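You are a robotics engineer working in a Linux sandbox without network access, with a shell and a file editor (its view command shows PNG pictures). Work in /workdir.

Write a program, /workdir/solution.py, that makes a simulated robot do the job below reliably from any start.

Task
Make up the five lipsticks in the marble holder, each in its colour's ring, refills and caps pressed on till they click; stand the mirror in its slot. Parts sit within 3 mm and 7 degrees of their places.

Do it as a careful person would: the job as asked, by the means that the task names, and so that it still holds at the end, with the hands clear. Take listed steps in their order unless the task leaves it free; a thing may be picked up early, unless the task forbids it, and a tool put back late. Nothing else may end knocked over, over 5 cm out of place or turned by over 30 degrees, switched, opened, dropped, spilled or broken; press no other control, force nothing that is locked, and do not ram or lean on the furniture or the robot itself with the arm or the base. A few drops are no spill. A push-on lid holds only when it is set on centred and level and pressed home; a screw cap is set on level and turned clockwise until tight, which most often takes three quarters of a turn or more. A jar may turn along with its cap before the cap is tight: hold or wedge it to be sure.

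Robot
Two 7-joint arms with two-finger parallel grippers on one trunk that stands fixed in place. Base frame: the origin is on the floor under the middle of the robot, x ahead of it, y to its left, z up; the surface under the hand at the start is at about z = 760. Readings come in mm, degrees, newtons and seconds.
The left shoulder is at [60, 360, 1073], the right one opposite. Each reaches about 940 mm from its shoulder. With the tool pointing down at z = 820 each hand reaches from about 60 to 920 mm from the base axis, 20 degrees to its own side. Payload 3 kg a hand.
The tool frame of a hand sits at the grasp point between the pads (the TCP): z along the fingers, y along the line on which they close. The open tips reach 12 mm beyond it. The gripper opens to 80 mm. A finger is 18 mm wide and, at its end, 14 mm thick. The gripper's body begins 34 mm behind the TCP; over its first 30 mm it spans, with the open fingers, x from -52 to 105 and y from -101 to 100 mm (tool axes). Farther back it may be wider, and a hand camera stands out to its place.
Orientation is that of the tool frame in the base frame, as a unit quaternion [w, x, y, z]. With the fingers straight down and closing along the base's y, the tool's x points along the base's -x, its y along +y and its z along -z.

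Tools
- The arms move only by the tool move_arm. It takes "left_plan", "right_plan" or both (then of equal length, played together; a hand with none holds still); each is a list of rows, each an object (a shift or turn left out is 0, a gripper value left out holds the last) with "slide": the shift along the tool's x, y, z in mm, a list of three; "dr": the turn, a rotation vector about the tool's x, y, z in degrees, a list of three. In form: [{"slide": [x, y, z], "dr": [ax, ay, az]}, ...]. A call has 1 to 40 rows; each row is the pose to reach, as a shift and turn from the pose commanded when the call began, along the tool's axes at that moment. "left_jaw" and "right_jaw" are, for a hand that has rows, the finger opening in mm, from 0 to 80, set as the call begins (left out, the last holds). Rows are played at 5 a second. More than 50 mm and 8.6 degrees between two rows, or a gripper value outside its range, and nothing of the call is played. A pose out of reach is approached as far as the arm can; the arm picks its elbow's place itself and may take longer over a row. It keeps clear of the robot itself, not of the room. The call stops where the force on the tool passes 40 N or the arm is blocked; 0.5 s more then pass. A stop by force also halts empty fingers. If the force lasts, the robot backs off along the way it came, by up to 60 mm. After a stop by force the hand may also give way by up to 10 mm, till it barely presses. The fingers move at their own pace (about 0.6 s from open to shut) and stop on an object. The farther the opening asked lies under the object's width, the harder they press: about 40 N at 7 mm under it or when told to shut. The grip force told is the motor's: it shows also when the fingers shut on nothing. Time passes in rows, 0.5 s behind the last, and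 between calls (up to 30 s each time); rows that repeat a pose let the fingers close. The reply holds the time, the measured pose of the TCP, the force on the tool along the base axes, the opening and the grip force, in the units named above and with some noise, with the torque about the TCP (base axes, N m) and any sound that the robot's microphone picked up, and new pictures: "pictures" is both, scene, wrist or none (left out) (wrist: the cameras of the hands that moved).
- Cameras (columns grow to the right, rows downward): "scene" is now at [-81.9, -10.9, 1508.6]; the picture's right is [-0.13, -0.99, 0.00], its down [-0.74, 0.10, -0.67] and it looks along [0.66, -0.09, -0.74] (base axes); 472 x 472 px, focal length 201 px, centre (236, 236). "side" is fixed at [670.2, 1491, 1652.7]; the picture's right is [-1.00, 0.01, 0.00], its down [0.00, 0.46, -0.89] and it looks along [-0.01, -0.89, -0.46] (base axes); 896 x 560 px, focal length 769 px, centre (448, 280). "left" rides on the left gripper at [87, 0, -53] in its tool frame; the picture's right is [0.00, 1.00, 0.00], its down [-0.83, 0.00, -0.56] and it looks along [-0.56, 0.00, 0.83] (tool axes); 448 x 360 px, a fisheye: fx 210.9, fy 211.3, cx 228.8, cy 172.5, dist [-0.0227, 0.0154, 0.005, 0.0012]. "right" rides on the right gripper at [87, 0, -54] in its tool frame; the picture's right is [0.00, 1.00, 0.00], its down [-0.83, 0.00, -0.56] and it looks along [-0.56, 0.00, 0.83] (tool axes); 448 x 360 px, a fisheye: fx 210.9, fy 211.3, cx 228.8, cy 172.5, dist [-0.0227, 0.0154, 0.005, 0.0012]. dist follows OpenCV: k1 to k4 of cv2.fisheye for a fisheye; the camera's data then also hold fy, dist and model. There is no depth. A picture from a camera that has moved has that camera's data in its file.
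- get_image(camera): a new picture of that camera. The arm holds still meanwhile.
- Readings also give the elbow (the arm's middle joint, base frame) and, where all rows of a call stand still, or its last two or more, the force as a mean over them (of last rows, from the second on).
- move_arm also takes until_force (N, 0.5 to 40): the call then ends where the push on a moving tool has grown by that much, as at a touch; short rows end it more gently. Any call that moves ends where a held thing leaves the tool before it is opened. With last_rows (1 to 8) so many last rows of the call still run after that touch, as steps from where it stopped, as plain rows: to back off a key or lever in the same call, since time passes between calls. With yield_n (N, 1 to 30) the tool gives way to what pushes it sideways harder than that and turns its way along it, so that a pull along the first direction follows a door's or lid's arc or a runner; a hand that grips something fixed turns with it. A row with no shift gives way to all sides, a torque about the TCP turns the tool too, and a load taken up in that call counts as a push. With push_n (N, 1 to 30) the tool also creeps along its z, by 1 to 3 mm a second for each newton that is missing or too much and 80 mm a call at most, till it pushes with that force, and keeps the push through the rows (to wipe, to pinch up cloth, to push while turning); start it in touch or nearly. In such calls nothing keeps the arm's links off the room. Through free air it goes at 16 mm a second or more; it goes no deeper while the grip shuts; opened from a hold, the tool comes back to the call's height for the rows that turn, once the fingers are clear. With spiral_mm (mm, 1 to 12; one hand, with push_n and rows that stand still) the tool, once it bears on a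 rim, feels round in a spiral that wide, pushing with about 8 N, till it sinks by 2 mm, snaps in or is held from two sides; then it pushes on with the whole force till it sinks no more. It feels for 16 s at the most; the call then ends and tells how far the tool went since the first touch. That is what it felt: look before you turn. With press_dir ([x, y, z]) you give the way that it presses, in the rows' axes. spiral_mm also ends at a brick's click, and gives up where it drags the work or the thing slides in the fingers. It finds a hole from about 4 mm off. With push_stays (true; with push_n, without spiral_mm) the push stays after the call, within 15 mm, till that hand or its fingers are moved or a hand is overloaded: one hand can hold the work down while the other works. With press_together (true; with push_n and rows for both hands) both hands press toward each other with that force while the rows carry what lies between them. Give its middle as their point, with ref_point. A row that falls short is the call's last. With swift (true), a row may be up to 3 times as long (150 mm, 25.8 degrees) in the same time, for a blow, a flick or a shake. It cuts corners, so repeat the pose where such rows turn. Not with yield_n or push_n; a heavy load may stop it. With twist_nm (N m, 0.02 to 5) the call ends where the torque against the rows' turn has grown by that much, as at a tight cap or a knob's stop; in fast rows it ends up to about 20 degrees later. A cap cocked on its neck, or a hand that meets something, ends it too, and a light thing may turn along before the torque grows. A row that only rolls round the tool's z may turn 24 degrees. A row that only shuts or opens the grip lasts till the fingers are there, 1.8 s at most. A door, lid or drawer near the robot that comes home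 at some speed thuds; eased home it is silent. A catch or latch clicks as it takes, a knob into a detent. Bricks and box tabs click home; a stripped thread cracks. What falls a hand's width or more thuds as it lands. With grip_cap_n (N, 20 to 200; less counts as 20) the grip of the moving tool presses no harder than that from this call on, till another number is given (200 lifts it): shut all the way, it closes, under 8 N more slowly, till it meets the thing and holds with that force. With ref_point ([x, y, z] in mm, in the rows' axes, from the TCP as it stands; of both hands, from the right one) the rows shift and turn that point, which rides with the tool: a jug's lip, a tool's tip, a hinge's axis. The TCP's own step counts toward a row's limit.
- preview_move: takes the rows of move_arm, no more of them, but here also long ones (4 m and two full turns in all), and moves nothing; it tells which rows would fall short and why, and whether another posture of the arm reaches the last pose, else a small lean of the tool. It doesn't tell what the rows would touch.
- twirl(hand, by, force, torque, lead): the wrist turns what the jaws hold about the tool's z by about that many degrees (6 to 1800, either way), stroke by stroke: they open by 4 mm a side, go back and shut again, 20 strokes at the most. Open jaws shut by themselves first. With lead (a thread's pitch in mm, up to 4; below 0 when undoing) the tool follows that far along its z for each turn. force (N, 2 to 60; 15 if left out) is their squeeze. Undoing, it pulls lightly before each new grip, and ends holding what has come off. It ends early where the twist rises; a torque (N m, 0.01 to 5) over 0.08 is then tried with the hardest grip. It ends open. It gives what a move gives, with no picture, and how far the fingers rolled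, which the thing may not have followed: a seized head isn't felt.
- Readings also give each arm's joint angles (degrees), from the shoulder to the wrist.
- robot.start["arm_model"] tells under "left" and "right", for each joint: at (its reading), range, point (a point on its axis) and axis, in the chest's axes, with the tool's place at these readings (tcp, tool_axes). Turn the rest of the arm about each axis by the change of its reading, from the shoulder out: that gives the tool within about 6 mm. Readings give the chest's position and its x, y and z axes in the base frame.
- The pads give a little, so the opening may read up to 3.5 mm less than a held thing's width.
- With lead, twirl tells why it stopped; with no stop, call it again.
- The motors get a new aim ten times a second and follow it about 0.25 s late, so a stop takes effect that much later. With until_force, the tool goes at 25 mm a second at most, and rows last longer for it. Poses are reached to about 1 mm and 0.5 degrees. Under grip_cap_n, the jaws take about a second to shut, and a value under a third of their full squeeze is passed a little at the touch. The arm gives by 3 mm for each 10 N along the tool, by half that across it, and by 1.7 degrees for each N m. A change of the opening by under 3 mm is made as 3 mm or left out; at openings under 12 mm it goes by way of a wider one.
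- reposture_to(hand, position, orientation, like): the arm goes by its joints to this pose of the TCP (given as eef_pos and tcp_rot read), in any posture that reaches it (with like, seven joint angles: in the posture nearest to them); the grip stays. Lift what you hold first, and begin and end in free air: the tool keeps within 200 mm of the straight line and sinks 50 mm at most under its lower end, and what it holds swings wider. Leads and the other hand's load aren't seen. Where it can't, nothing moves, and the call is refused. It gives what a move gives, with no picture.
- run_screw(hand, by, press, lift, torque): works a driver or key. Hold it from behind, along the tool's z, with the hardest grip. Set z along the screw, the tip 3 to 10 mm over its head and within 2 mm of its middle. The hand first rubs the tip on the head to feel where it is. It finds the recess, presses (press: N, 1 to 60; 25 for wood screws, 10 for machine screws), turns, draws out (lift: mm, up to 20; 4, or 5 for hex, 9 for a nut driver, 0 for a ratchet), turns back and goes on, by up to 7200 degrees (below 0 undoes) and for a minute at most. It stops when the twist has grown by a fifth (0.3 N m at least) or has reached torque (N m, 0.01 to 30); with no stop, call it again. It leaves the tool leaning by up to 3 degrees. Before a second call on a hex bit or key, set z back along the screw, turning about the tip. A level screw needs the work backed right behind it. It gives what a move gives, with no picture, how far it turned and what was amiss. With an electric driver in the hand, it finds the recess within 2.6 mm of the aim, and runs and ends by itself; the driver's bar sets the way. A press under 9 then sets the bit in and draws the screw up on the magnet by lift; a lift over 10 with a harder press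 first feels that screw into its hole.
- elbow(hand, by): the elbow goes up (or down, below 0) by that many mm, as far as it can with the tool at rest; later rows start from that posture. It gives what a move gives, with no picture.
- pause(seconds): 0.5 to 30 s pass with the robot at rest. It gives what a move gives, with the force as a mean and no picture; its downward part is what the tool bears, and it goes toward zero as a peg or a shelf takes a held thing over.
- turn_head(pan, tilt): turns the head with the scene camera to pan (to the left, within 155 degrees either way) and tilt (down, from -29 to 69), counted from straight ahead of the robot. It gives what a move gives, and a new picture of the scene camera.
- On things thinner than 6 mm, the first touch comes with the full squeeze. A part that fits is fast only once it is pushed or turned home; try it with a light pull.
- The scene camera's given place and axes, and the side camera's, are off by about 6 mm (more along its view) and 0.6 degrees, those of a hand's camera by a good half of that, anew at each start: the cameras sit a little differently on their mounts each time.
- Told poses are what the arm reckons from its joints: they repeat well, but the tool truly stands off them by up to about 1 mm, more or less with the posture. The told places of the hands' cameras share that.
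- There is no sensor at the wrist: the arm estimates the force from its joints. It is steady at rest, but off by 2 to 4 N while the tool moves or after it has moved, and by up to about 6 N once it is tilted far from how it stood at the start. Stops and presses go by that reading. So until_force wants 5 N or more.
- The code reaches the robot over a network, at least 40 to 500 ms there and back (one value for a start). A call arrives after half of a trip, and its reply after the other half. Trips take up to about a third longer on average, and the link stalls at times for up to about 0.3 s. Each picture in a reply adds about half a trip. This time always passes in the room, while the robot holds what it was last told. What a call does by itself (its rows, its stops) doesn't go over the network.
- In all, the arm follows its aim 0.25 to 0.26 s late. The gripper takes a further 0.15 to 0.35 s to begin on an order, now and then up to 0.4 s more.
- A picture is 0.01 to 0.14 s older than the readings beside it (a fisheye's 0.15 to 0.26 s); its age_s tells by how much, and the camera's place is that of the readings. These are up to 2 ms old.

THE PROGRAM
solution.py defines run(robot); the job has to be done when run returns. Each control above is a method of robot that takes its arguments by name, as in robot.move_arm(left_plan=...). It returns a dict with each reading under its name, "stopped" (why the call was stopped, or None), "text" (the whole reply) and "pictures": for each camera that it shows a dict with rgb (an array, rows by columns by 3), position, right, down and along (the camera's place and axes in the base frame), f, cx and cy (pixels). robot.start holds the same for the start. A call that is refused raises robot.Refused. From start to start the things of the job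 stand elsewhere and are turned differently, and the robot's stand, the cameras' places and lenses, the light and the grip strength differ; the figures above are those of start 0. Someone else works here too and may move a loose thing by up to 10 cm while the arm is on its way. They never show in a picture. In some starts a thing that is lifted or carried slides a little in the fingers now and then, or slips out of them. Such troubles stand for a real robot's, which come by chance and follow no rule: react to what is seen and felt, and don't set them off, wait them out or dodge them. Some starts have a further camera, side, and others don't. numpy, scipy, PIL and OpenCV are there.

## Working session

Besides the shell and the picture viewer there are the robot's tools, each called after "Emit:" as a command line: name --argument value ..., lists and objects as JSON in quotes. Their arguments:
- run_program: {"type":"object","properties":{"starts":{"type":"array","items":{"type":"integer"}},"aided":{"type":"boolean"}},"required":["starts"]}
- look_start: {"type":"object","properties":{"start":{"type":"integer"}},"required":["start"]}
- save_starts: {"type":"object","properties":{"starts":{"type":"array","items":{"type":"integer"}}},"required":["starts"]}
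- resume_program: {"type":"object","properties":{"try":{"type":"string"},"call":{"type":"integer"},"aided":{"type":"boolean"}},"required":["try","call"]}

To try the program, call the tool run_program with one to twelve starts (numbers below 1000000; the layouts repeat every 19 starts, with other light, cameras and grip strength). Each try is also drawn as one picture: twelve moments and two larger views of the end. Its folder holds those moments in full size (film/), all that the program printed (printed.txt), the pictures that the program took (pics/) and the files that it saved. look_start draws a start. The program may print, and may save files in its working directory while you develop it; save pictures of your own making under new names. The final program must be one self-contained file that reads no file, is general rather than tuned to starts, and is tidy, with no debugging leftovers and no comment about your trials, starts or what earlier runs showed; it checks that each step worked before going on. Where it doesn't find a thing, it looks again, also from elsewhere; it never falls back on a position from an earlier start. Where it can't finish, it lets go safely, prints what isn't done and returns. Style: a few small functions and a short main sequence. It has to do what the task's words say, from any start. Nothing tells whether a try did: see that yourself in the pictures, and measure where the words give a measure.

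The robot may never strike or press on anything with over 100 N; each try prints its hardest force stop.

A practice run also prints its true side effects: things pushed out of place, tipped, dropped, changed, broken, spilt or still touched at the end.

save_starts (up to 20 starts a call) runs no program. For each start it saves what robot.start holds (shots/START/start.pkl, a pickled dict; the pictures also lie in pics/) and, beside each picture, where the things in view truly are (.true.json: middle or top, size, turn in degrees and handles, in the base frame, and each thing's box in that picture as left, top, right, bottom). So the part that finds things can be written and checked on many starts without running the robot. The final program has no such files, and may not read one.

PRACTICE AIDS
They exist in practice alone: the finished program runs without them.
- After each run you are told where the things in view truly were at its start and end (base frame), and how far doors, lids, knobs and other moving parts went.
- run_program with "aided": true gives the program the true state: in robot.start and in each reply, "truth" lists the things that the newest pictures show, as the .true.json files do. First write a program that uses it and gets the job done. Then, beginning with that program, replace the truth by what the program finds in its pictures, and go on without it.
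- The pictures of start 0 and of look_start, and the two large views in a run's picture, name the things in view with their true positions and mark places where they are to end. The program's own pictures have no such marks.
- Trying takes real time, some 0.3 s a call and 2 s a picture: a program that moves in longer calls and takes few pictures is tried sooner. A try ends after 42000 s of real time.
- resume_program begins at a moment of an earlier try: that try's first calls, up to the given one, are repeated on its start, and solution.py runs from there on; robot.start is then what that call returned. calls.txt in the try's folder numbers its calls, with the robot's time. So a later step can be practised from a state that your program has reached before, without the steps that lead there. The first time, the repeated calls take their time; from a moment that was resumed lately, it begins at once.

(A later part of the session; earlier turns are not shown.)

```bash
cd /workdir && cat src/d_things.py
```

```text
# ---------------------------------------------------------------- trays and mirror

TRAY_HALF, TRAY_CORNER = np.array([90.0, 124.0]), 15.0
MIRROR_HALF, MIRROR_HEIGHT, STAND_TOP = 40.0, 85.0, 774.0


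def depth_in(pose, points, half=TRAY_HALF, corner=TRAY_CORNER):
    """How far these points lie inside a rounded oblong, by default a tray's outline (below nil: outside)."""
    offset = points - at_height(pose, 0)
    x, y = (abs(offset @ heading(pose[2] + 90 * i)) - half[i] + corner for i in (0, 1))
    return corner - beyond(x, y)


def fit_tray(views, tray, spread):
    """Fit a tray's outline, grey within and wood without. Gives its pose and a score up to 1."""
    rim = [(sx * TRAY_HALF[0], y, sx, 0) for sx in (-1, 1) for y in np.arange(-105, 106, 7)] + \
          [(x, sy * TRAY_HALF[1], 0, sy) for sy in (-1, 1) for x in np.arange(-70, 71, 7)]
    rim = np.array(rim, float)
    spots, outward = np.c_[rim[:, :2], np.zeros(len(rim))], np.c_[rim[:, 2:], np.zeros(len(rim))]

    def score(poses, gap):
        total = weights = 0
        for view in views:
            sight = view.origin - place(tray, spots)
            wall_shows = np.sum(sight * place([0, 0, tray[2]], outward), 1) > 0
            edge = spots + np.where(wall_shows, TABLE, TRAY_RIM)[:, None] * UP
            weight = view.sample(view.valid, place(tray, edge)) * (200 / np.linalg.norm(sight, axis=1)) ** 4
            inner, outer = (view.sample(view.looks("grey"), place(poses, edge + k * gap * outward)) for k in (-1, 1))
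            total, weights = total + (inner - outer) @ weight, weights + weight.sum()
        return total / (weights + 1e-6)
    for gap in (max(spread, 2), 1.2):
        tray, _ = refine(lambda poses: score(poses, gap), tray, [gap, gap, gap / 2], 7, 30)
    return tray, score(tray[None], 3)[0]


def mosaic(views, name, cells):
    """The mean of a map over the views that show each cell, the better views counting more."""
    total = weights = 0
    for view in views:
        weight = view.sample(view.free, cells) * view.merit(cells)
        total, weights = total + weight * view.sample(view.looks(name), cells), weights + weight
    return (total / (weights + 0.02)).astype(np.float32)


def best_matches(image, cells, kernel, angles, count):
    """The poses at which a turned kernel matches an image best, no two of them close together."""
    matches = np.array([cv2.filter2D(image, -1, kernel(a), borderType=cv2.BORDER_CONSTANT) for a in angles])
    best = matches.max(0)
    peaks = np.argwhere(best == ndimage.maximum_filter(best, 9))
    peaks = peaks[np.argsort(-best[tuple(peaks.T)])[:count]]
    return [np.array([*cells[i, j, :2], angles[matches[:, i, j].argmax()]]) for i, j in peaks]


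def search_tray(views, cells):
    def kernel(angle):
        depth = depth_in([0, 0, angle], grid(*[np.arange(-160, 161, CELL)] * 2, [0])[:, :, 0])
        inner, outer = (depth > 0) & (depth < 12), (depth < 0) & (depth > -12)
        return inner / inner.sum() - outer / outer.sum()
    guesses = best_matches(mosaic(views, "grey", at_level(cells, TRAY_FLOOR)), cells, kernel, range(-90, 90, 4), 3)
    return max((fit_tray(views, pose, 4) for pose in guesses), key=lambda fit: fit[1])


def search_stands(views, tray):
    """The small empty rings that are fixed on a tray, in its own frame."""
    local = grid(np.arange(-76, 77, 1.0), np.arange(-110, 111, 1.0), [STAND_TOP])[:, :, 0]
    radius = np.linalg.norm(grid(*[np.arange(-9, 10)] * 2), axis=-1)
    ring, hole = abs(radius - 7.2) < 1, radius < 4
    cells = place(tray, local)
    match = cv2.filter2D(mosaic(views, "light", cells), -1, ring / ring.sum() - hole / hole.sum())
    match *= ndimage.uniform_filter(mosaic(views, "grey", cells), 15)
    return local[(match == ndimage.maximum_filter(match, 21)) & (match > 0.35)]


def mirror_edges(foot):
    """Points along the mirror's top and sides, and for each the way out of the mirror."""
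    top = [(x, 0, foot + MIRROR_HEIGHT, 0, 0, 1) for x in np.arange(-38, 39, 4)]
    sides = [(k * MIRROR_HALF, 0, foot + z, k, 0, 0) for k in (-1, 1) for z in np.arange(24, 84, 5)]
    return np.hsplit(np.array(top + sides, float), 2)


def mirror_score(views, poses, foot, gap):
    """How well the gold frame shows for these poses, up to 1."""
    edges, outward = mirror_edges(foot)
    ends = np.array([[k * 37, 0, foot + MIRROR_HEIGHT] for k in (-1, 1) for _ in range(5)], float)
    edges, outward = np.vstack([edges, ends]), np.vstack([outward, np.tile(UP, (10, 1))])
    spots, total, weights = place(poses, edges - outward * 0.7), 0, 0
    tangent = place(poses * [0, 0, 1], np.cross(outward, [0, 1, 0]))
    tangent[:, -10:] = place(poses * [0, 0, 1], np.tile([0, 1, 0], (10, 1)))
    for view in views:
        sight = spots - view.origin
        across = unit(np.cross(sight, tangent))
        weight = view.sample(view.valid, spots) * (200 / np.linalg.norm(sight.mean((0, 1)))) ** 2
        on, left, right = (view.sample(view.looks("gold"), spots + k * across) for k in (0, -gap, gap))
        near = sum(view.sample(view.looks("gold"), spots + k * across) for k in (-1.5, 1.5))
        total, weights = total + (weight * (on + near - 1.5 * (left + right)) / 3).sum(-1), weights + weight.sum(-1)
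    return total / (weights + 5)


def fit_mirror(views, mirror, foot=TRAY_FLOOR):
    return refine(lambda poses: mirror_score(views, poses, foot, 5), mirror, [1.5, 1.5, 1.5], 9, 30)


def search_mirror(views, cells):
    """The standing mirror, found by its top edge."""
    def kernel(angle):
        window = grid(*[np.arange(-48, 49, CELL)] * 2, [0])[:, :, 0]
        along, across = abs(window @ heading(angle)), abs(window @ heading(angle + 90))
        edge, beside = (along < MIRROR_HALF) & (across < 2.5), (along < MIRROR_HALF + 7) & (across < 9)
        return edge / edge.sum() - beside / beside.sum()
    gold = mosaic(views, "gold", at_level(cells, TRAY_FLOOR + MIRROR_HEIGHT))
    return max((fit_mirror(views, pose) for pose in best_matches(gold, cells, kernel, range(0, 180, 5), 4)),
               key=lambda fit: fit[1])


def hide(view, corners):
    """Leave out the pixels within the outline of these points."""
    if (corners - view.origin).dot(view.axes[2]).min() > 0:
        hull = cv2.convexHull(np.round(np.stack(view.project(corners), -1)).astype(np.int32))
        cv2.fillConvexPoly(view.free, hull, 0)


def mirror_outline(mirror, foot):
    edges, outward = mirror_edges(foot)
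    rim = np.vstack([edges + 1.5 * outward, [[-41.5, 0, foot], [41.5, 0, foot]]])
    return place(mirror, np.vstack([rim + [0, 3.5, 0], rim - [0, 3.5, 0]]))


# ---------------------------------------------------------------- lipstick parts

@dataclass(eq=False)
class Part:
    kind: str
    colour: str
    centre: np.ndarray
    axis: np.ndarray
    gain: float = 0.0
    quality: float = 0.0
    chroma: np.ndarray = None

    def __str__(self):
        return f"{self.colour} {self.kind}"

    @property
    def length(self):
        return PROFILES[self.kind][-1][1]

    @property
    def radius(self):
        return max(piece[2] for piece in PROFILES[self.kind])

    def point(self, s):
        """The point of the axis that lies s above the lower end."""
        return self.centre + np.multiply.outer(np.asarray(s, float) - self.length / 2, self.axis)

    def carried(self, old, new):
        """The part as it rides along from one pose (position, axes) to another."""
        rotation = new[1] @ old[1].T
        return replace(self, centre=new[0] + rotation @ (self.centre - old[0]), axis=rotation @ self.axis)

    def gap(self, points):
        """The distance of these points from the part."""
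        offset = points - self.point(0)
        along = offset @ self.axis
        side = np.sqrt(np.maximum((offset * offset).sum(-1) - along * along, 0))
        return np.min([beyond(side - radius, abs(along - (low + high) / 2) - (high - low) / 2)
                       for low, high, radius, _ in PROFILES[self.kind]], 0)


def half_height(kind, rise):
    """How far a part reaches below its centre when its axis has this upward share."""
    length, level = PROFILES[kind][-1][1], np.sqrt(np.maximum(1 - rise ** 2, 0))
    return np.max([(length / 2 - s) * rise + radius * level
                   for low, high, radius, _ in PROFILES[kind] for s in (low, high)], 0)


def floor_at(trays, points):
    return TABLE + (TRAY_FLOOR - TABLE) * np.any([depth_in(tray, points) > 0 for tray in trays], 0)


class Patch:
    """The pixels around a point in the best views, on which guesses at a part are rated."""

    def __init__(self, views, colour, centre, step, reach=36, most=4, least=0.4):
        columns = []
        views = [v for v in views if v.sample(v.free, centre + 14 * CIRCLE).mean() >= least]
        for view in sorted(views, key=lambda v: -v.merit(centre))[:most]:
            size = np.linalg.norm(view.origin - centre) / view.picture["f"]
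            stride, (x, y), half = max(1, round(step / size)), view.project(centre), 1.25 * reach / size
            box = np.s_[max(int(y - half), 0):int(y + half):stride, max(int(x - half), 0):int(x + half):stride]
            rays = view.eye.rays[box] @ view.axes
            keep = (np.linalg.norm(np.cross(rays, centre - view.origin), axis=-1) < reach) & (view.free[box] > 0)
            maps = [image[box][keep] for image in (view.chroma, view.looks(colour), view.looks("gold"), view.blend(colour))]
            same = [*(view.origin - centre), stride ** 2 * size / min(len(views), most)]
            columns.append(np.column_stack([rays[keep], np.tile(same, (keep.sum(), 1)), *maps]))
        data = np.vstack(columns or [np.zeros((0, 12))]).astype(np.float32)
        self.centre, self.blur = centre, np.float32(step)
        self.rays, self.origins, self.weight, self.chroma = data[:, :3], data[:, 3:6], data[:, 6], data[:, 7:9]
        self.paint, self.gold, blend = data[:, 9:].T
        self.worth = [self.weight * (2 * np.maximum(share, 0.6 * blend) - 0.9) for share in (self.paint, self.gold)]

    def cover(self, kind, centres, axes, grown=0):
        """For each guess and pixel, how much of the pixel shows the part's paint and how much its gold."""
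        rays, origins, length = self.rays, self.origins, PROFILES[kind][-1][1]
        axes = axes.astype(np.float32)
        base = (centres - self.centre - axes * length / 2).astype(np.float32)
        cos = axes @ rays.T
        sin = np.sqrt(1.000001 - np.minimum(cos * cos, 1))
        side = abs(np.cross(base, axes) @ rays.T - axes @ np.cross(rays, origins).T) / sin
        along = ((base @ rays.T - (origins * rays).sum(1)) * cos
                 - (base * axes).sum(1)[:, None] + axes @ origins.T) / sin
        inside = {False: -99, True: -99}
        for low, high, radius, is_gold in PROFILES[kind]:
            bulge = np.sqrt(np.maximum((radius + grown) ** 2 - side * side, 0)) * abs(cos)
            ends = bulge + ((high - low) / 2 + grown) * sin - abs(along - (high + low) / 2 * sin)
            inside[is_gold] = np.maximum(inside[is_gold], np.minimum(radius + grown - side, ends))
        paint, gold = (np.clip(0.5 + inside[k] / self.blur, 0, 1) for k in (False, True))
        both, gold_in_front = np.maximum(paint + gold - 1, 0), (cos > 0) == PROFILES[kind][0][3]
        return paint - both * gold_in_front, gold - both * ~gold_in_front

    def gain(self, kind, centres, axes):
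        """The area that looks as each guess would have it, less the area that doesn't."""
        paint, gold = self.cover(kind, centres, axes)
        return paint @ self.worth[0] + gold @ self.worth[1]

    def rated(self, part):
        """The part with its gain, and with a quality up to 1: paint and gold in place, and no paint around."""
        pose = part.kind, part.centre[None], part.axis[None]
        paint, gold = (share[0] * self.weight for share in self.cover(*pose))
        around = (sum(self.cover(*pose, 6)) - sum(self.cover(*pose, 3)))[0] * self.weight
        paint, gold, around = (share @ seen / (share.sum() + 10)
                               for share, seen in ((paint, self.paint), (gold, self.gold), (around, self.paint)))
        quality = np.sqrt(paint * max(gold, 0.3 * (part.kind == "cap"))) - around
        return replace(part, gain=float(self.gain(*pose)[0]), quality=float(quality))

    def fit_resting(self, part, trays, spread, rounds=7):
        """Refine a guess that stands upright or lies flat."""
        def poses(rows):
            axes = heading(rows[:, 2]) if abs(part.axis[2]) < 0.7 else np.sign(part.axis[2]) * UP + 0 * rows
            return rows * [1, 1, 0] + (floor + half_height(part.kind, axes[:, 2]))[:, None] * UP, axes
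        floor = floor_at(trays, part.centre)
        row, _ = refine(lambda rows: self.gain(part.kind, *poses(rows)), [*part.centre[:2], bearing(part.axis)],
                        [spread, spread, 3 * spread], rounds, 24)
        centres, axes = poses(row[None])
        return self.rated(replace(part, centre=centres[0], axis=axes[0]))

    def fit_free(self, part, shifts, tilts, spread=2):
        """Refine a guess by shifting it along some directions and tilting it toward others."""
        def poses(rows):
            return part.centre + rows[:, :len(shifts)] @ shifts, unit(20 * part.axis + rows[:, len(shifts):] @ tilts)
        start = np.zeros(len(shifts) + len(tilts))
        row, _ = refine(lambda rows: self.gain(part.kind, *poses(rows)), start, start + spread, 10, 36)
        centres, axes = poses(row[None])
        return self.rated(replace(part, centre=centres[0], axis=axes[0]))

    def fit(self, part, trays):
        """Refine a guess: upright or flat, unless it clearly leans on something."""
        resting = self.fit_resting(part, trays, 1.2)
        free = self.fit_free(resting, np.eye(3), np.eye(3))
        low = free.centre[2] - half_height(free.kind, free.axis[2])
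        leans = 0.2 < abs(free.axis[2]) < 0.97 and abs(low - 763) < 7 and free.gain > 1.2 * resting.gain
        part = free if leans else resting
        return replace(part, chroma=self.paint_chroma(part))

    def guess(self, kind, colour, seed, trays):
        """The best rough pose, lying or standing, that puts the part's paint near the seed."""
        length = PROFILES[kind][-1][1]
        painted = np.array([piece[:2] for piece in PROFILES[kind] if not piece[3]])
        shifts = length / 2 - np.linspace(painted.min() + 7, painted.max() - 7, 3)
        level = np.repeat(heading(np.arange(0, 360, 20.0)), 3, 0)
        axes = np.vstack([level, np.repeat([UP, -UP if kind == "cap" else UP], 25, 0)])
        offsets = np.vstack([level * np.tile(shifts, 18)[:, None],
                             np.tile(grid(*[np.arange(-8, 9, 4)] * 2, [0]).reshape(-1, 3), (2, 1))])
        centres = at_height(seed, floor_at(trays, seed)) + offsets + half_height(kind, axes[:, 2])[:, None] * UP
        gains = self.gain(kind, centres, axes)
        return Part(kind, colour, centres[gains.argmax()], axes[gains.argmax()], gains.max())

    def paint_chroma(self, part):
        """The chroma of the reddest fifth of the part's paint, which mirrors its surroundings least."""
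        paint = self.cover(part.kind, part.centre[None], part.axis[None], -1)[0][0] * self.paint > 0.5
        chroma = self.chroma[paint] if paint.any() else np.zeros((1, 2))
        return np.median(chroma[chroma[:, 0] >= np.percentile(chroma[:, 0], 80)], 0)


def outline(part, margin=0.5):
    """Points on the rims of a part's cylinders, a set for each cylinder."""
    a = unit(np.cross(part.axis, [0.6, 0.48, 0.64]))
    circle = CIRCLE[::3, :1] * a + CIRCLE[::3, 1:2] * np.cross(part.axis, a)
    return [np.vstack([part.point(s) + (radius + margin) * circle for s in (low - margin, high + margin)])
            for low, high, radius, _ in PROFILES[part.kind]]


def hide_part(views, part, margin=0.5):
    for view, points in itertools.product(views, outline(part, margin)):
        hide(view, points)


def paint_seeds(views, colour, cells, wanted):
    """Where in the wanted cells the views agree on a blob of this paint."""
    for z in (773, 800):
        paint = ndimage.gaussian_filter(mosaic(views, colour, at_level(cells, z)), 5.5 / CELL)
        peaks = (paint == ndimage.maximum_filter(paint, 11)) & (paint > (0.15 if z == 773 else 0.27)) & wanted
        yield from at_level(cells, z)[peaks]


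def detect(views, colour, seed, trays):
    """The part that best explains a blob of paint, or None."""
    patch = Patch(views, colour, seed, 2.6, 46)
    guesses = [patch.guess(kind, colour, seed, trays) for kind in PROFILES]
    least = max(0.4 * max(g.gain for g in guesses), 25)
    part = max((patch.fit_resting(g, trays, 2.5, 6) for g in guesses if g.gain > least),
               key=lambda p: p.gain, default=None)
    return part if part and part.quality > 0.15 else None


def find_parts(views, cells, wanted, trays):
    """All parts in the wanted cells that the views still show, clearest first."""
    found = []
    for _ in range(3):
        guesses = [detect(views, colour, seed, trays) for colour in COLOURS
                   for seed in paint_seeds(views, colour, cells, wanted)]
        before = len(found)
        for guess in sorted(filter(None, guesses), key=lambda g: -g.gain * g.quality):
            if Patch(views, guess.colour, guess.centre, 2.6).rated(guess).gain > 0.6 * guess.gain:
                part = Patch(views, guess.colour, guess.centre, 1.5, most=5).fit(guess, trays)
                if part.quality > 0.25:
                    found.append(part)
                    hide_part(views, part)
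        if len(found) == before:
            break
    return found
```

```bash
cd /workdir && cat src/e_scene.py src/f_arm.py
```

```text
# ---------------------------------------------------------------- the scene

HOLDER_HALF = np.array([117.5, 42.5])
VOXEL = 4.0
PLOT = grid(np.arange(160, 1000, VOXEL), np.arange(-800, 720, VOXEL), [0])[:, :, 0]
LEVELS = np.arange(TABLE + 3, 1100, 2 * VOXEL)
FAR = 15.0


def bare_floor(view, trays):
    """The pixels that show the table, a tray or a known thing."""
    rays = view.eye.rays @ view.axes
    spots = view.origin + rays * (TABLE - view.origin[2]) / np.minimum(rays[..., 2:], -0.05)
    wood = (np.linalg.norm(cv2.GaussianBlur(view.chroma, (0, 0), 1) - WOOD, axis=-1) < 0.08) & (view.valid > 0)
    wood &= view.light > np.median(view.light[wood]) - 0.4
    return view.valid * np.any([wood, view.free == 0] + [depth_in(tray, spots) > -5 for tray in trays], 0)


def flatness(views, cells):
    """How well the views agree on a pattern at the table's height, up to 1."""
    blur, spots, total, energy, weights = ndimage.gaussian_filter, at_level(cells, TABLE + 3), 0, 0, 0
    for view in views:
        weight, light = ndimage.minimum_filter(view.sample(view.free, spots), 3), view.sample(blur(view.light, 0.8), spots)
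        detail = light - blur(light * weight, 2.5) / (blur(weight, 2.5) + 1e-6)
        total, energy, weights = total + weight * detail, energy + weight * detail ** 2, weights + weight
    shared = blur((total ** 2 - energy) / np.maximum(weights - 1, 1), 2.2)
    return (weights > 2.5) * shared / (blur(energy, 2.2) + 0.003 * weights + 1e-6)


def clutter_heights(views, cells, trays):
    """How high unknown things may reach over each cell: up to where the views see the floor past them."""
    masks = [np.dstack([view.valid, bare_floor(view, trays)]) for view in views]
    seen, free = np.moveaxis([sum(view.sample(mask, at_level(cells, z)) for view, mask in zip(views, masks))
                              for z in LEVELS[LEVELS < 1040]], -1, 0)
    solid, height = free < 0.4 + 0.12 * seen, LEVELS[:len(seen), None, None] - TABLE
    rooted = ndimage.binary_opening(solid & (np.cumsum(~solid, 0) <= 2) & (seen > 0.5), np.ones((2, 2, 2)))
    rooted = np.max(rooted * height, 0) * rooted[0]
    # Tall things may overhang within their footprint, and of mirror-like things only the top shows.
    nearby = ndimage.grey_dilation(ndimage.grey_opening(rooted, 3), (5, 21))
    tops = ndimage.binary_opening(solid & (seen > 3.5) & (height < 100), np.ones((1, 3, 3)))
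    tops = np.max(tops * height, 0) * (ndimage.maximum_filter(rooted, 21) < 200)
    low = np.where(flatness(views, cells) > 0.42, np.minimum(rooted, 3), np.maximum(rooted, tops))
    heights = np.where(nearby > 130, np.maximum(np.minimum(nearby, 4 * rooted), tops), low)
    return np.maximum(ndimage.grey_opening(heights, 5), np.minimum(heights, 3))  # specks are shadows


class Scene:
    """What is known of the things on the table."""

    def __init__(self):
        self.holder = self.middle = self.mirror = None
        self.trays, self.stands = {}, {}
        self.parts, self.placed, self.tried = [], [], []
        self.heights, self.clutter = np.zeros(PLOT.shape[:2]), np.full((len(LEVELS), *PLOT.shape[:2]), FAR)

    def side_of(self, point):
        return "left" if point[1] > self.middle[1] else "right"

    def due(self, kind):
        """The colours whose lipsticks need a part of this kind next."""
        return [colour for colour in COLOURS if sum(name[1] == colour for name in self.placed) == list(PROFILES).index(kind)]

    def seat(self, kind, colour):
        """The part as it is to sit in the holder."""
        ring = place(self.holder, RINGS)[list(COLOURS).index(colour)]
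        return Part(kind, colour, at_height(ring, SEATS[kind] + PROFILES[kind][-1][1] / 2), UP)

    def hide_fixtures(self, views):
        """Leave the holder, what sits in it and the mirror out of these views."""
        for view in views:
            view.free = view.valid.copy()
            hide(view, place(self.holder, grid([-112, 112], [-32, 12], [HOLDER_TOP]).reshape(-1, 3)))
            if self.mirror is not None:
                hide(view, mirror_outline(self.mirror, TRAY_FLOOR))
        for kind, colour in self.placed:
            hide_part(views, self.seat(kind, colour), 2)

    def map_clutter(self, views, sign):
        """Renew the map of all other things on one side of the table."""
        for view in views:
            hide(view, place(self.holder, grid(*[[-h - 2, h + 2] for h in HOLDER_HALF], [TABLE, HOLDER_TOP]).reshape(-1, 3)))
        for part in self.parts:
            hide_part(views, part, 3)
        side = sign * (PLOT[0, :, 1] - self.middle[1]) > 0
        self.heights[:, side] = clutter_heights(views, PLOT[:, side], self.trays.values())
        self.heights *= np.all([depth_in(tray, PLOT) < -6 for tray in self.trays.values()], 0)
        self.heights *= PLOT[..., 0] > min(tray[0] for tray in self.trays.values()) - TRAY_HALF[0] - 45
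        self.heights *= depth_in(self.holder, PLOT, HOLDER_HALF) < -12
        solid = LEVELS[:, None, None] - TABLE <= np.where(self.heights > 150, 285, self.heights)
        size = [2 * VOXEL, VOXEL, VOXEL]
        self.clutter = ndimage.distance_transform_edt(~solid, size) - ndimage.distance_transform_edt(solid, size)

    def clutter_gap(self, points):
        index = (points - PLOT[0, 0] - LEVELS[0] * UP) / [VOXEL, VOXEL, 2 * VOXEL]
        return ndimage.map_coordinates(self.clutter, np.moveaxis(index[..., [2, 0, 1]], -1, 0), order=1, mode="nearest")

    def blocks(self):
        """The upright fixtures: pose, half sizes, corner radius and top of each."""
        yield self.holder, HOLDER_HALF, 0, HOLDER_TOP
        for side, tray in self.trays.items():
            yield from ((at_height(spot, 0), (9, 9), 9, STAND_TOP) for spot in place(tray, self.stands[side]))
        if self.mirror is not None:
            yield self.mirror, (MIRROR_HALF, 2.5), 0, TRAY_FLOOR + MIRROR_HEIGHT
            yield self.mirror, (45, 9), 0, TRAY_FLOOR + 16

    def without(self, part):
        scene = copy.copy(self)
        scene.parts = [other for other in self.parts if other is not part]
        return scene

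    def gap(self, points):
        """The distance of these points from the nearest known thing above the floor, up to FAR."""
        flat = points.reshape(-1, 3)
        gaps = np.full(len(flat), FAR)

        def add(centre, reach, top, gap):
            near = np.flatnonzero(flat[:, 2] < top + FAR)
            near = near[np.hypot(*(flat[near, :2] - centre[:2]).T) < reach + FAR]
            gaps[near] = np.minimum(gaps[near], gap(flat[near]))
        for tray in self.trays.values():
            add(tray, 150, TRAY_RIM, lambda p: beyond(abs(depth_in(tray, p) - 2) - 2, p[:, 2] - TRAY_RIM))
        for pose, half, corner, top in self.blocks():
            add(pose, np.hypot(*half), top, lambda p: beyond(-depth_in(pose, p, half, corner), p[:, 2] - top))
        for part in self.parts + [self.seat(*name) for name in self.placed]:
            add(part.centre, 30, part.centre[2] + half_height(part.kind, part.axis[2]), part.gap)
        return gaps.reshape(points.shape[:-1])

    def identify(self, kind):
        """The loose parts of one kind, by the colour that each must have."""
        colours = [colour for colour in COLOURS if (kind, colour) not in self.placed]
        parts = [part for part in self.parts if part.kind == kind]

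        def misfit(part, colour):
            hue = (bearing(part.chroma) - bearing(COLOURS[colour])) / 9
            purity = np.log(max(part.chroma[0], 0.01) / (COLOURS[colour][0] + 0.04)) / 0.16
            doubt = max(1 - part.quality / (0.4 if abs(part.axis[2]) > 0.9 else 0.6), 0)
            return hue ** 2 + purity ** 2 + 25 * doubt
        cost = [[misfit(part, colour) for part in parts] + [18] * 5 for colour in colours]
        found = {colours[i]: parts[j] for i, j in zip(*linear_sum_assignment(cost)) if j < len(parts)}
        for colour, part in found.items():
            part.colour = colour
        return found


# ---------------------------------------------------------------- the arms

TOOL = (np.zeros(3), np.eye(3))
REACH = 760.0


def attitude(yaw, lean=(0, 0)):
    """The tool's axes: fingers down but leaning toward the base's x and y; at yaw 0 the camera is on the robot's side."""
    return turn([lean[1], -lean[0], 0]) @ turn([0, 0, yaw]) @ np.diag([-1.0, 1, -1])


def lean_of(direction):
    return unit(direction[:2]) * np.degrees(np.arctan2(np.hypot(*direction[:2]), -direction[2]))


def yaw_and_lean(axes):
    lean = lean_of(axes[:, 2])
    return -bearing(attitude(0, lean).T @ axes[:, 0]), lean


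def angle_between(axes, other):
    return np.degrees(Rotation.from_matrix(axes.T @ other).magnitude())


class Arm:
    """One arm, moved along straight lines, with its wrist camera and what it holds (in the tool frame)."""

    def __init__(self, robot, side):
        self.robot, self.side, self.sign = robot, side, 1 if side == "left" else -1
        self.shoulder = np.array([60, 360 * self.sign, 1073.0])
        self.eye, self.held, self.has_mirror, self.clicked = Eye(), None, False, False
        self.read(robot.start)

    def read(self, reply):
        w, x, y, z = reply[f"{self.side}_tcp_rot"]
        self.reply, self.opening = reply, reply[f"{self.side}_opening"]
        self.position = np.array(reply[f"{self.side}_eef_pos"], float)
        self.axes = Rotation.from_quat([x, y, z, w]).as_matrix()
        self.force = np.array(reply.get(f"{self.side}_mean force", reply[f"{self.side}_contact_force"]), float)
        self.clicked |= "snap" in str(reply.get("heard"))

    @property
    def pose(self):
        return self.position, self.axes

    @property
    def load(self):
        """The held part in the base frame."""
        return self.held.carried(TOOL, self.pose)

    def centred(self, part):
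        """A part in the tool frame, once the fingers have shut on it."""
        held = part.carried(self.pose, TOOL)
        axis = held.axis * ([0, 1, 0] if self.opening > 2 * part.radius + 14 else [1, 0, 1])
        return replace(held, centre=held.centre * [1, 0, 1], axis=unit(axis))

    def wrist_turn(self, position, yaw):
        """The yaw in the middle of the wrist's range at a position, and how far this yaw is from it."""
        middle = bearing(position - self.shoulder) - 45 * self.sign
        return middle, (yaw - middle + 180) % 360 - 180

    def overreach(self, positions, axes):
        """How far the wrist would be beyond easy reach in these poses."""
        return np.linalg.norm(positions - 210 * axes[..., 2] - self.shoulder, axis=-1) - REACH

    def within_reach(self, position, axes):
        return position - max(self.overreach(position, axes), 0) * unit(at_level(position - self.shoulder, 0))

    def lift_elbow(self):
        angles = self.reply[f"{self.side}_joint angles"]
        if abs(angles[2]) > 25 and angles[1] > 15:
            self.read(self.robot.elbow(hand=self.side, by=200))

    def untwist(self):
        """Bring a twisted upper arm back to its usual posture; the hand must be high in free air."""
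        angles = self.reply[f"{self.side}_joint angles"]
        if abs(angles[2]) > 40:
            like = [bearing(self.position - self.shoulder), angles[1], 0, angles[3], 0, *angles[5:]]
            with contextlib.suppress(self.robot.Refused):
                self.read(self.robot.reposture_to(hand=self.side, position=list(self.position + 40 * UP),
                                                  orientation=self.reply[f"{self.side}_tcp_rot"], like=like))

    def path(self, start, end, step):
        """Poses from one pose to another, with the wrist turning the way that its range allows."""
        (yaw0, lean0), (yaw1, lean1) = yaw_and_lean(start[1]), yaw_and_lean(end[1])
        yaw0, yaw1 = sum(self.wrist_turn(start[0], yaw0)), sum(self.wrist_turn(end[0], yaw1))
        if abs((yaw1 - yaw0 + 180) % 360 - 180) < 8:
            yaw1 = yaw0 + (yaw1 - yaw0 + 180) % 360 - 180
        turned = np.hypot(yaw1 - yaw0, np.linalg.norm(lean1 - lean0))
        count = int(np.ceil(max(np.linalg.norm(end[0] - start[0]) / step, turned / 8, 1)))
        return [(start[0] + t * (end[0] - start[0]), attitude(yaw0 + t * (yaw1 - yaw0), lean0 + t * (lean1 - lean0)))
                for t in np.arange(1, count + 1) / count]

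    def plan(self, poses):
        return {f"{self.side}_plan": [{"slide": list(self.axes.T @ (position - self.position)),
                                       "dr": list(Rotation.from_matrix(self.axes.T @ axes).as_rotvec(degrees=True))}
                                      for position, axes in poses]}

    def move(self, position=None, axes=None, step=35, hold=0, jaw=None, **options):
        """Go straight to a pose. True if nothing stopped the hand."""
        end = (self.position if position is None else np.array(position, float), self.axes if axes is None else axes)
        poses = self.path(self.pose, end, step) + [end] * hold
        if jaw is not None:
            options[f"{self.side}_jaw"] = float(np.clip(jaw, 0, 80))
        for first in range(0, len(poses), 40):
            self.read(self.robot.move_arm(**self.plan(poses[first:first + 40]), **options))
            if self.reply["stopped"]:
                return False
        return True

    def go(self, position=None, axes=None, **options):
        """Move through free air, and make sure that the hand got there."""
        position, axes = self.position if position is None else position, self.axes if axes is None else axes
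        for _ in range(2):
            if not self.move(position, axes, **options):
                raise Trouble(f"the {self.side} hand was stopped: {self.reply['stopped']}")
            if np.linalg.norm(self.position - position) < 6 and angle_between(self.axes, axes) < 3:
                return
        raise Trouble(f"the {self.side} hand fell short")

    def shift(self, vector, step=35, **options):
        return self.move(self.position + vector, step=step, **options)

    def set_jaw(self, opening):
        self.move(hold=4, jaw=opening)

    def reaches(self, *poses):
        """Whether the arm can go through these poses from where it is."""
        stops = [self.pose, *poses]
        path = [pose for a, b in zip(stops, stops[1:]) for pose in self.path(a, b, 45)[::-3][::-1]]
        return "every row is in reach" in self.robot.preview_move(**self.plan(path))["text"]

    def view(self):
        view = View(self.reply["pictures"][self.side], self.eye, self.opening)
        if self.held:
            hide_part([view], self.load, 3)
        return view

    def look(self, position=None, axes=None, jaw=None):
        self.go(position, axes, hold=2, jaw=jaw, pictures="wrist")
        return self.view()
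```

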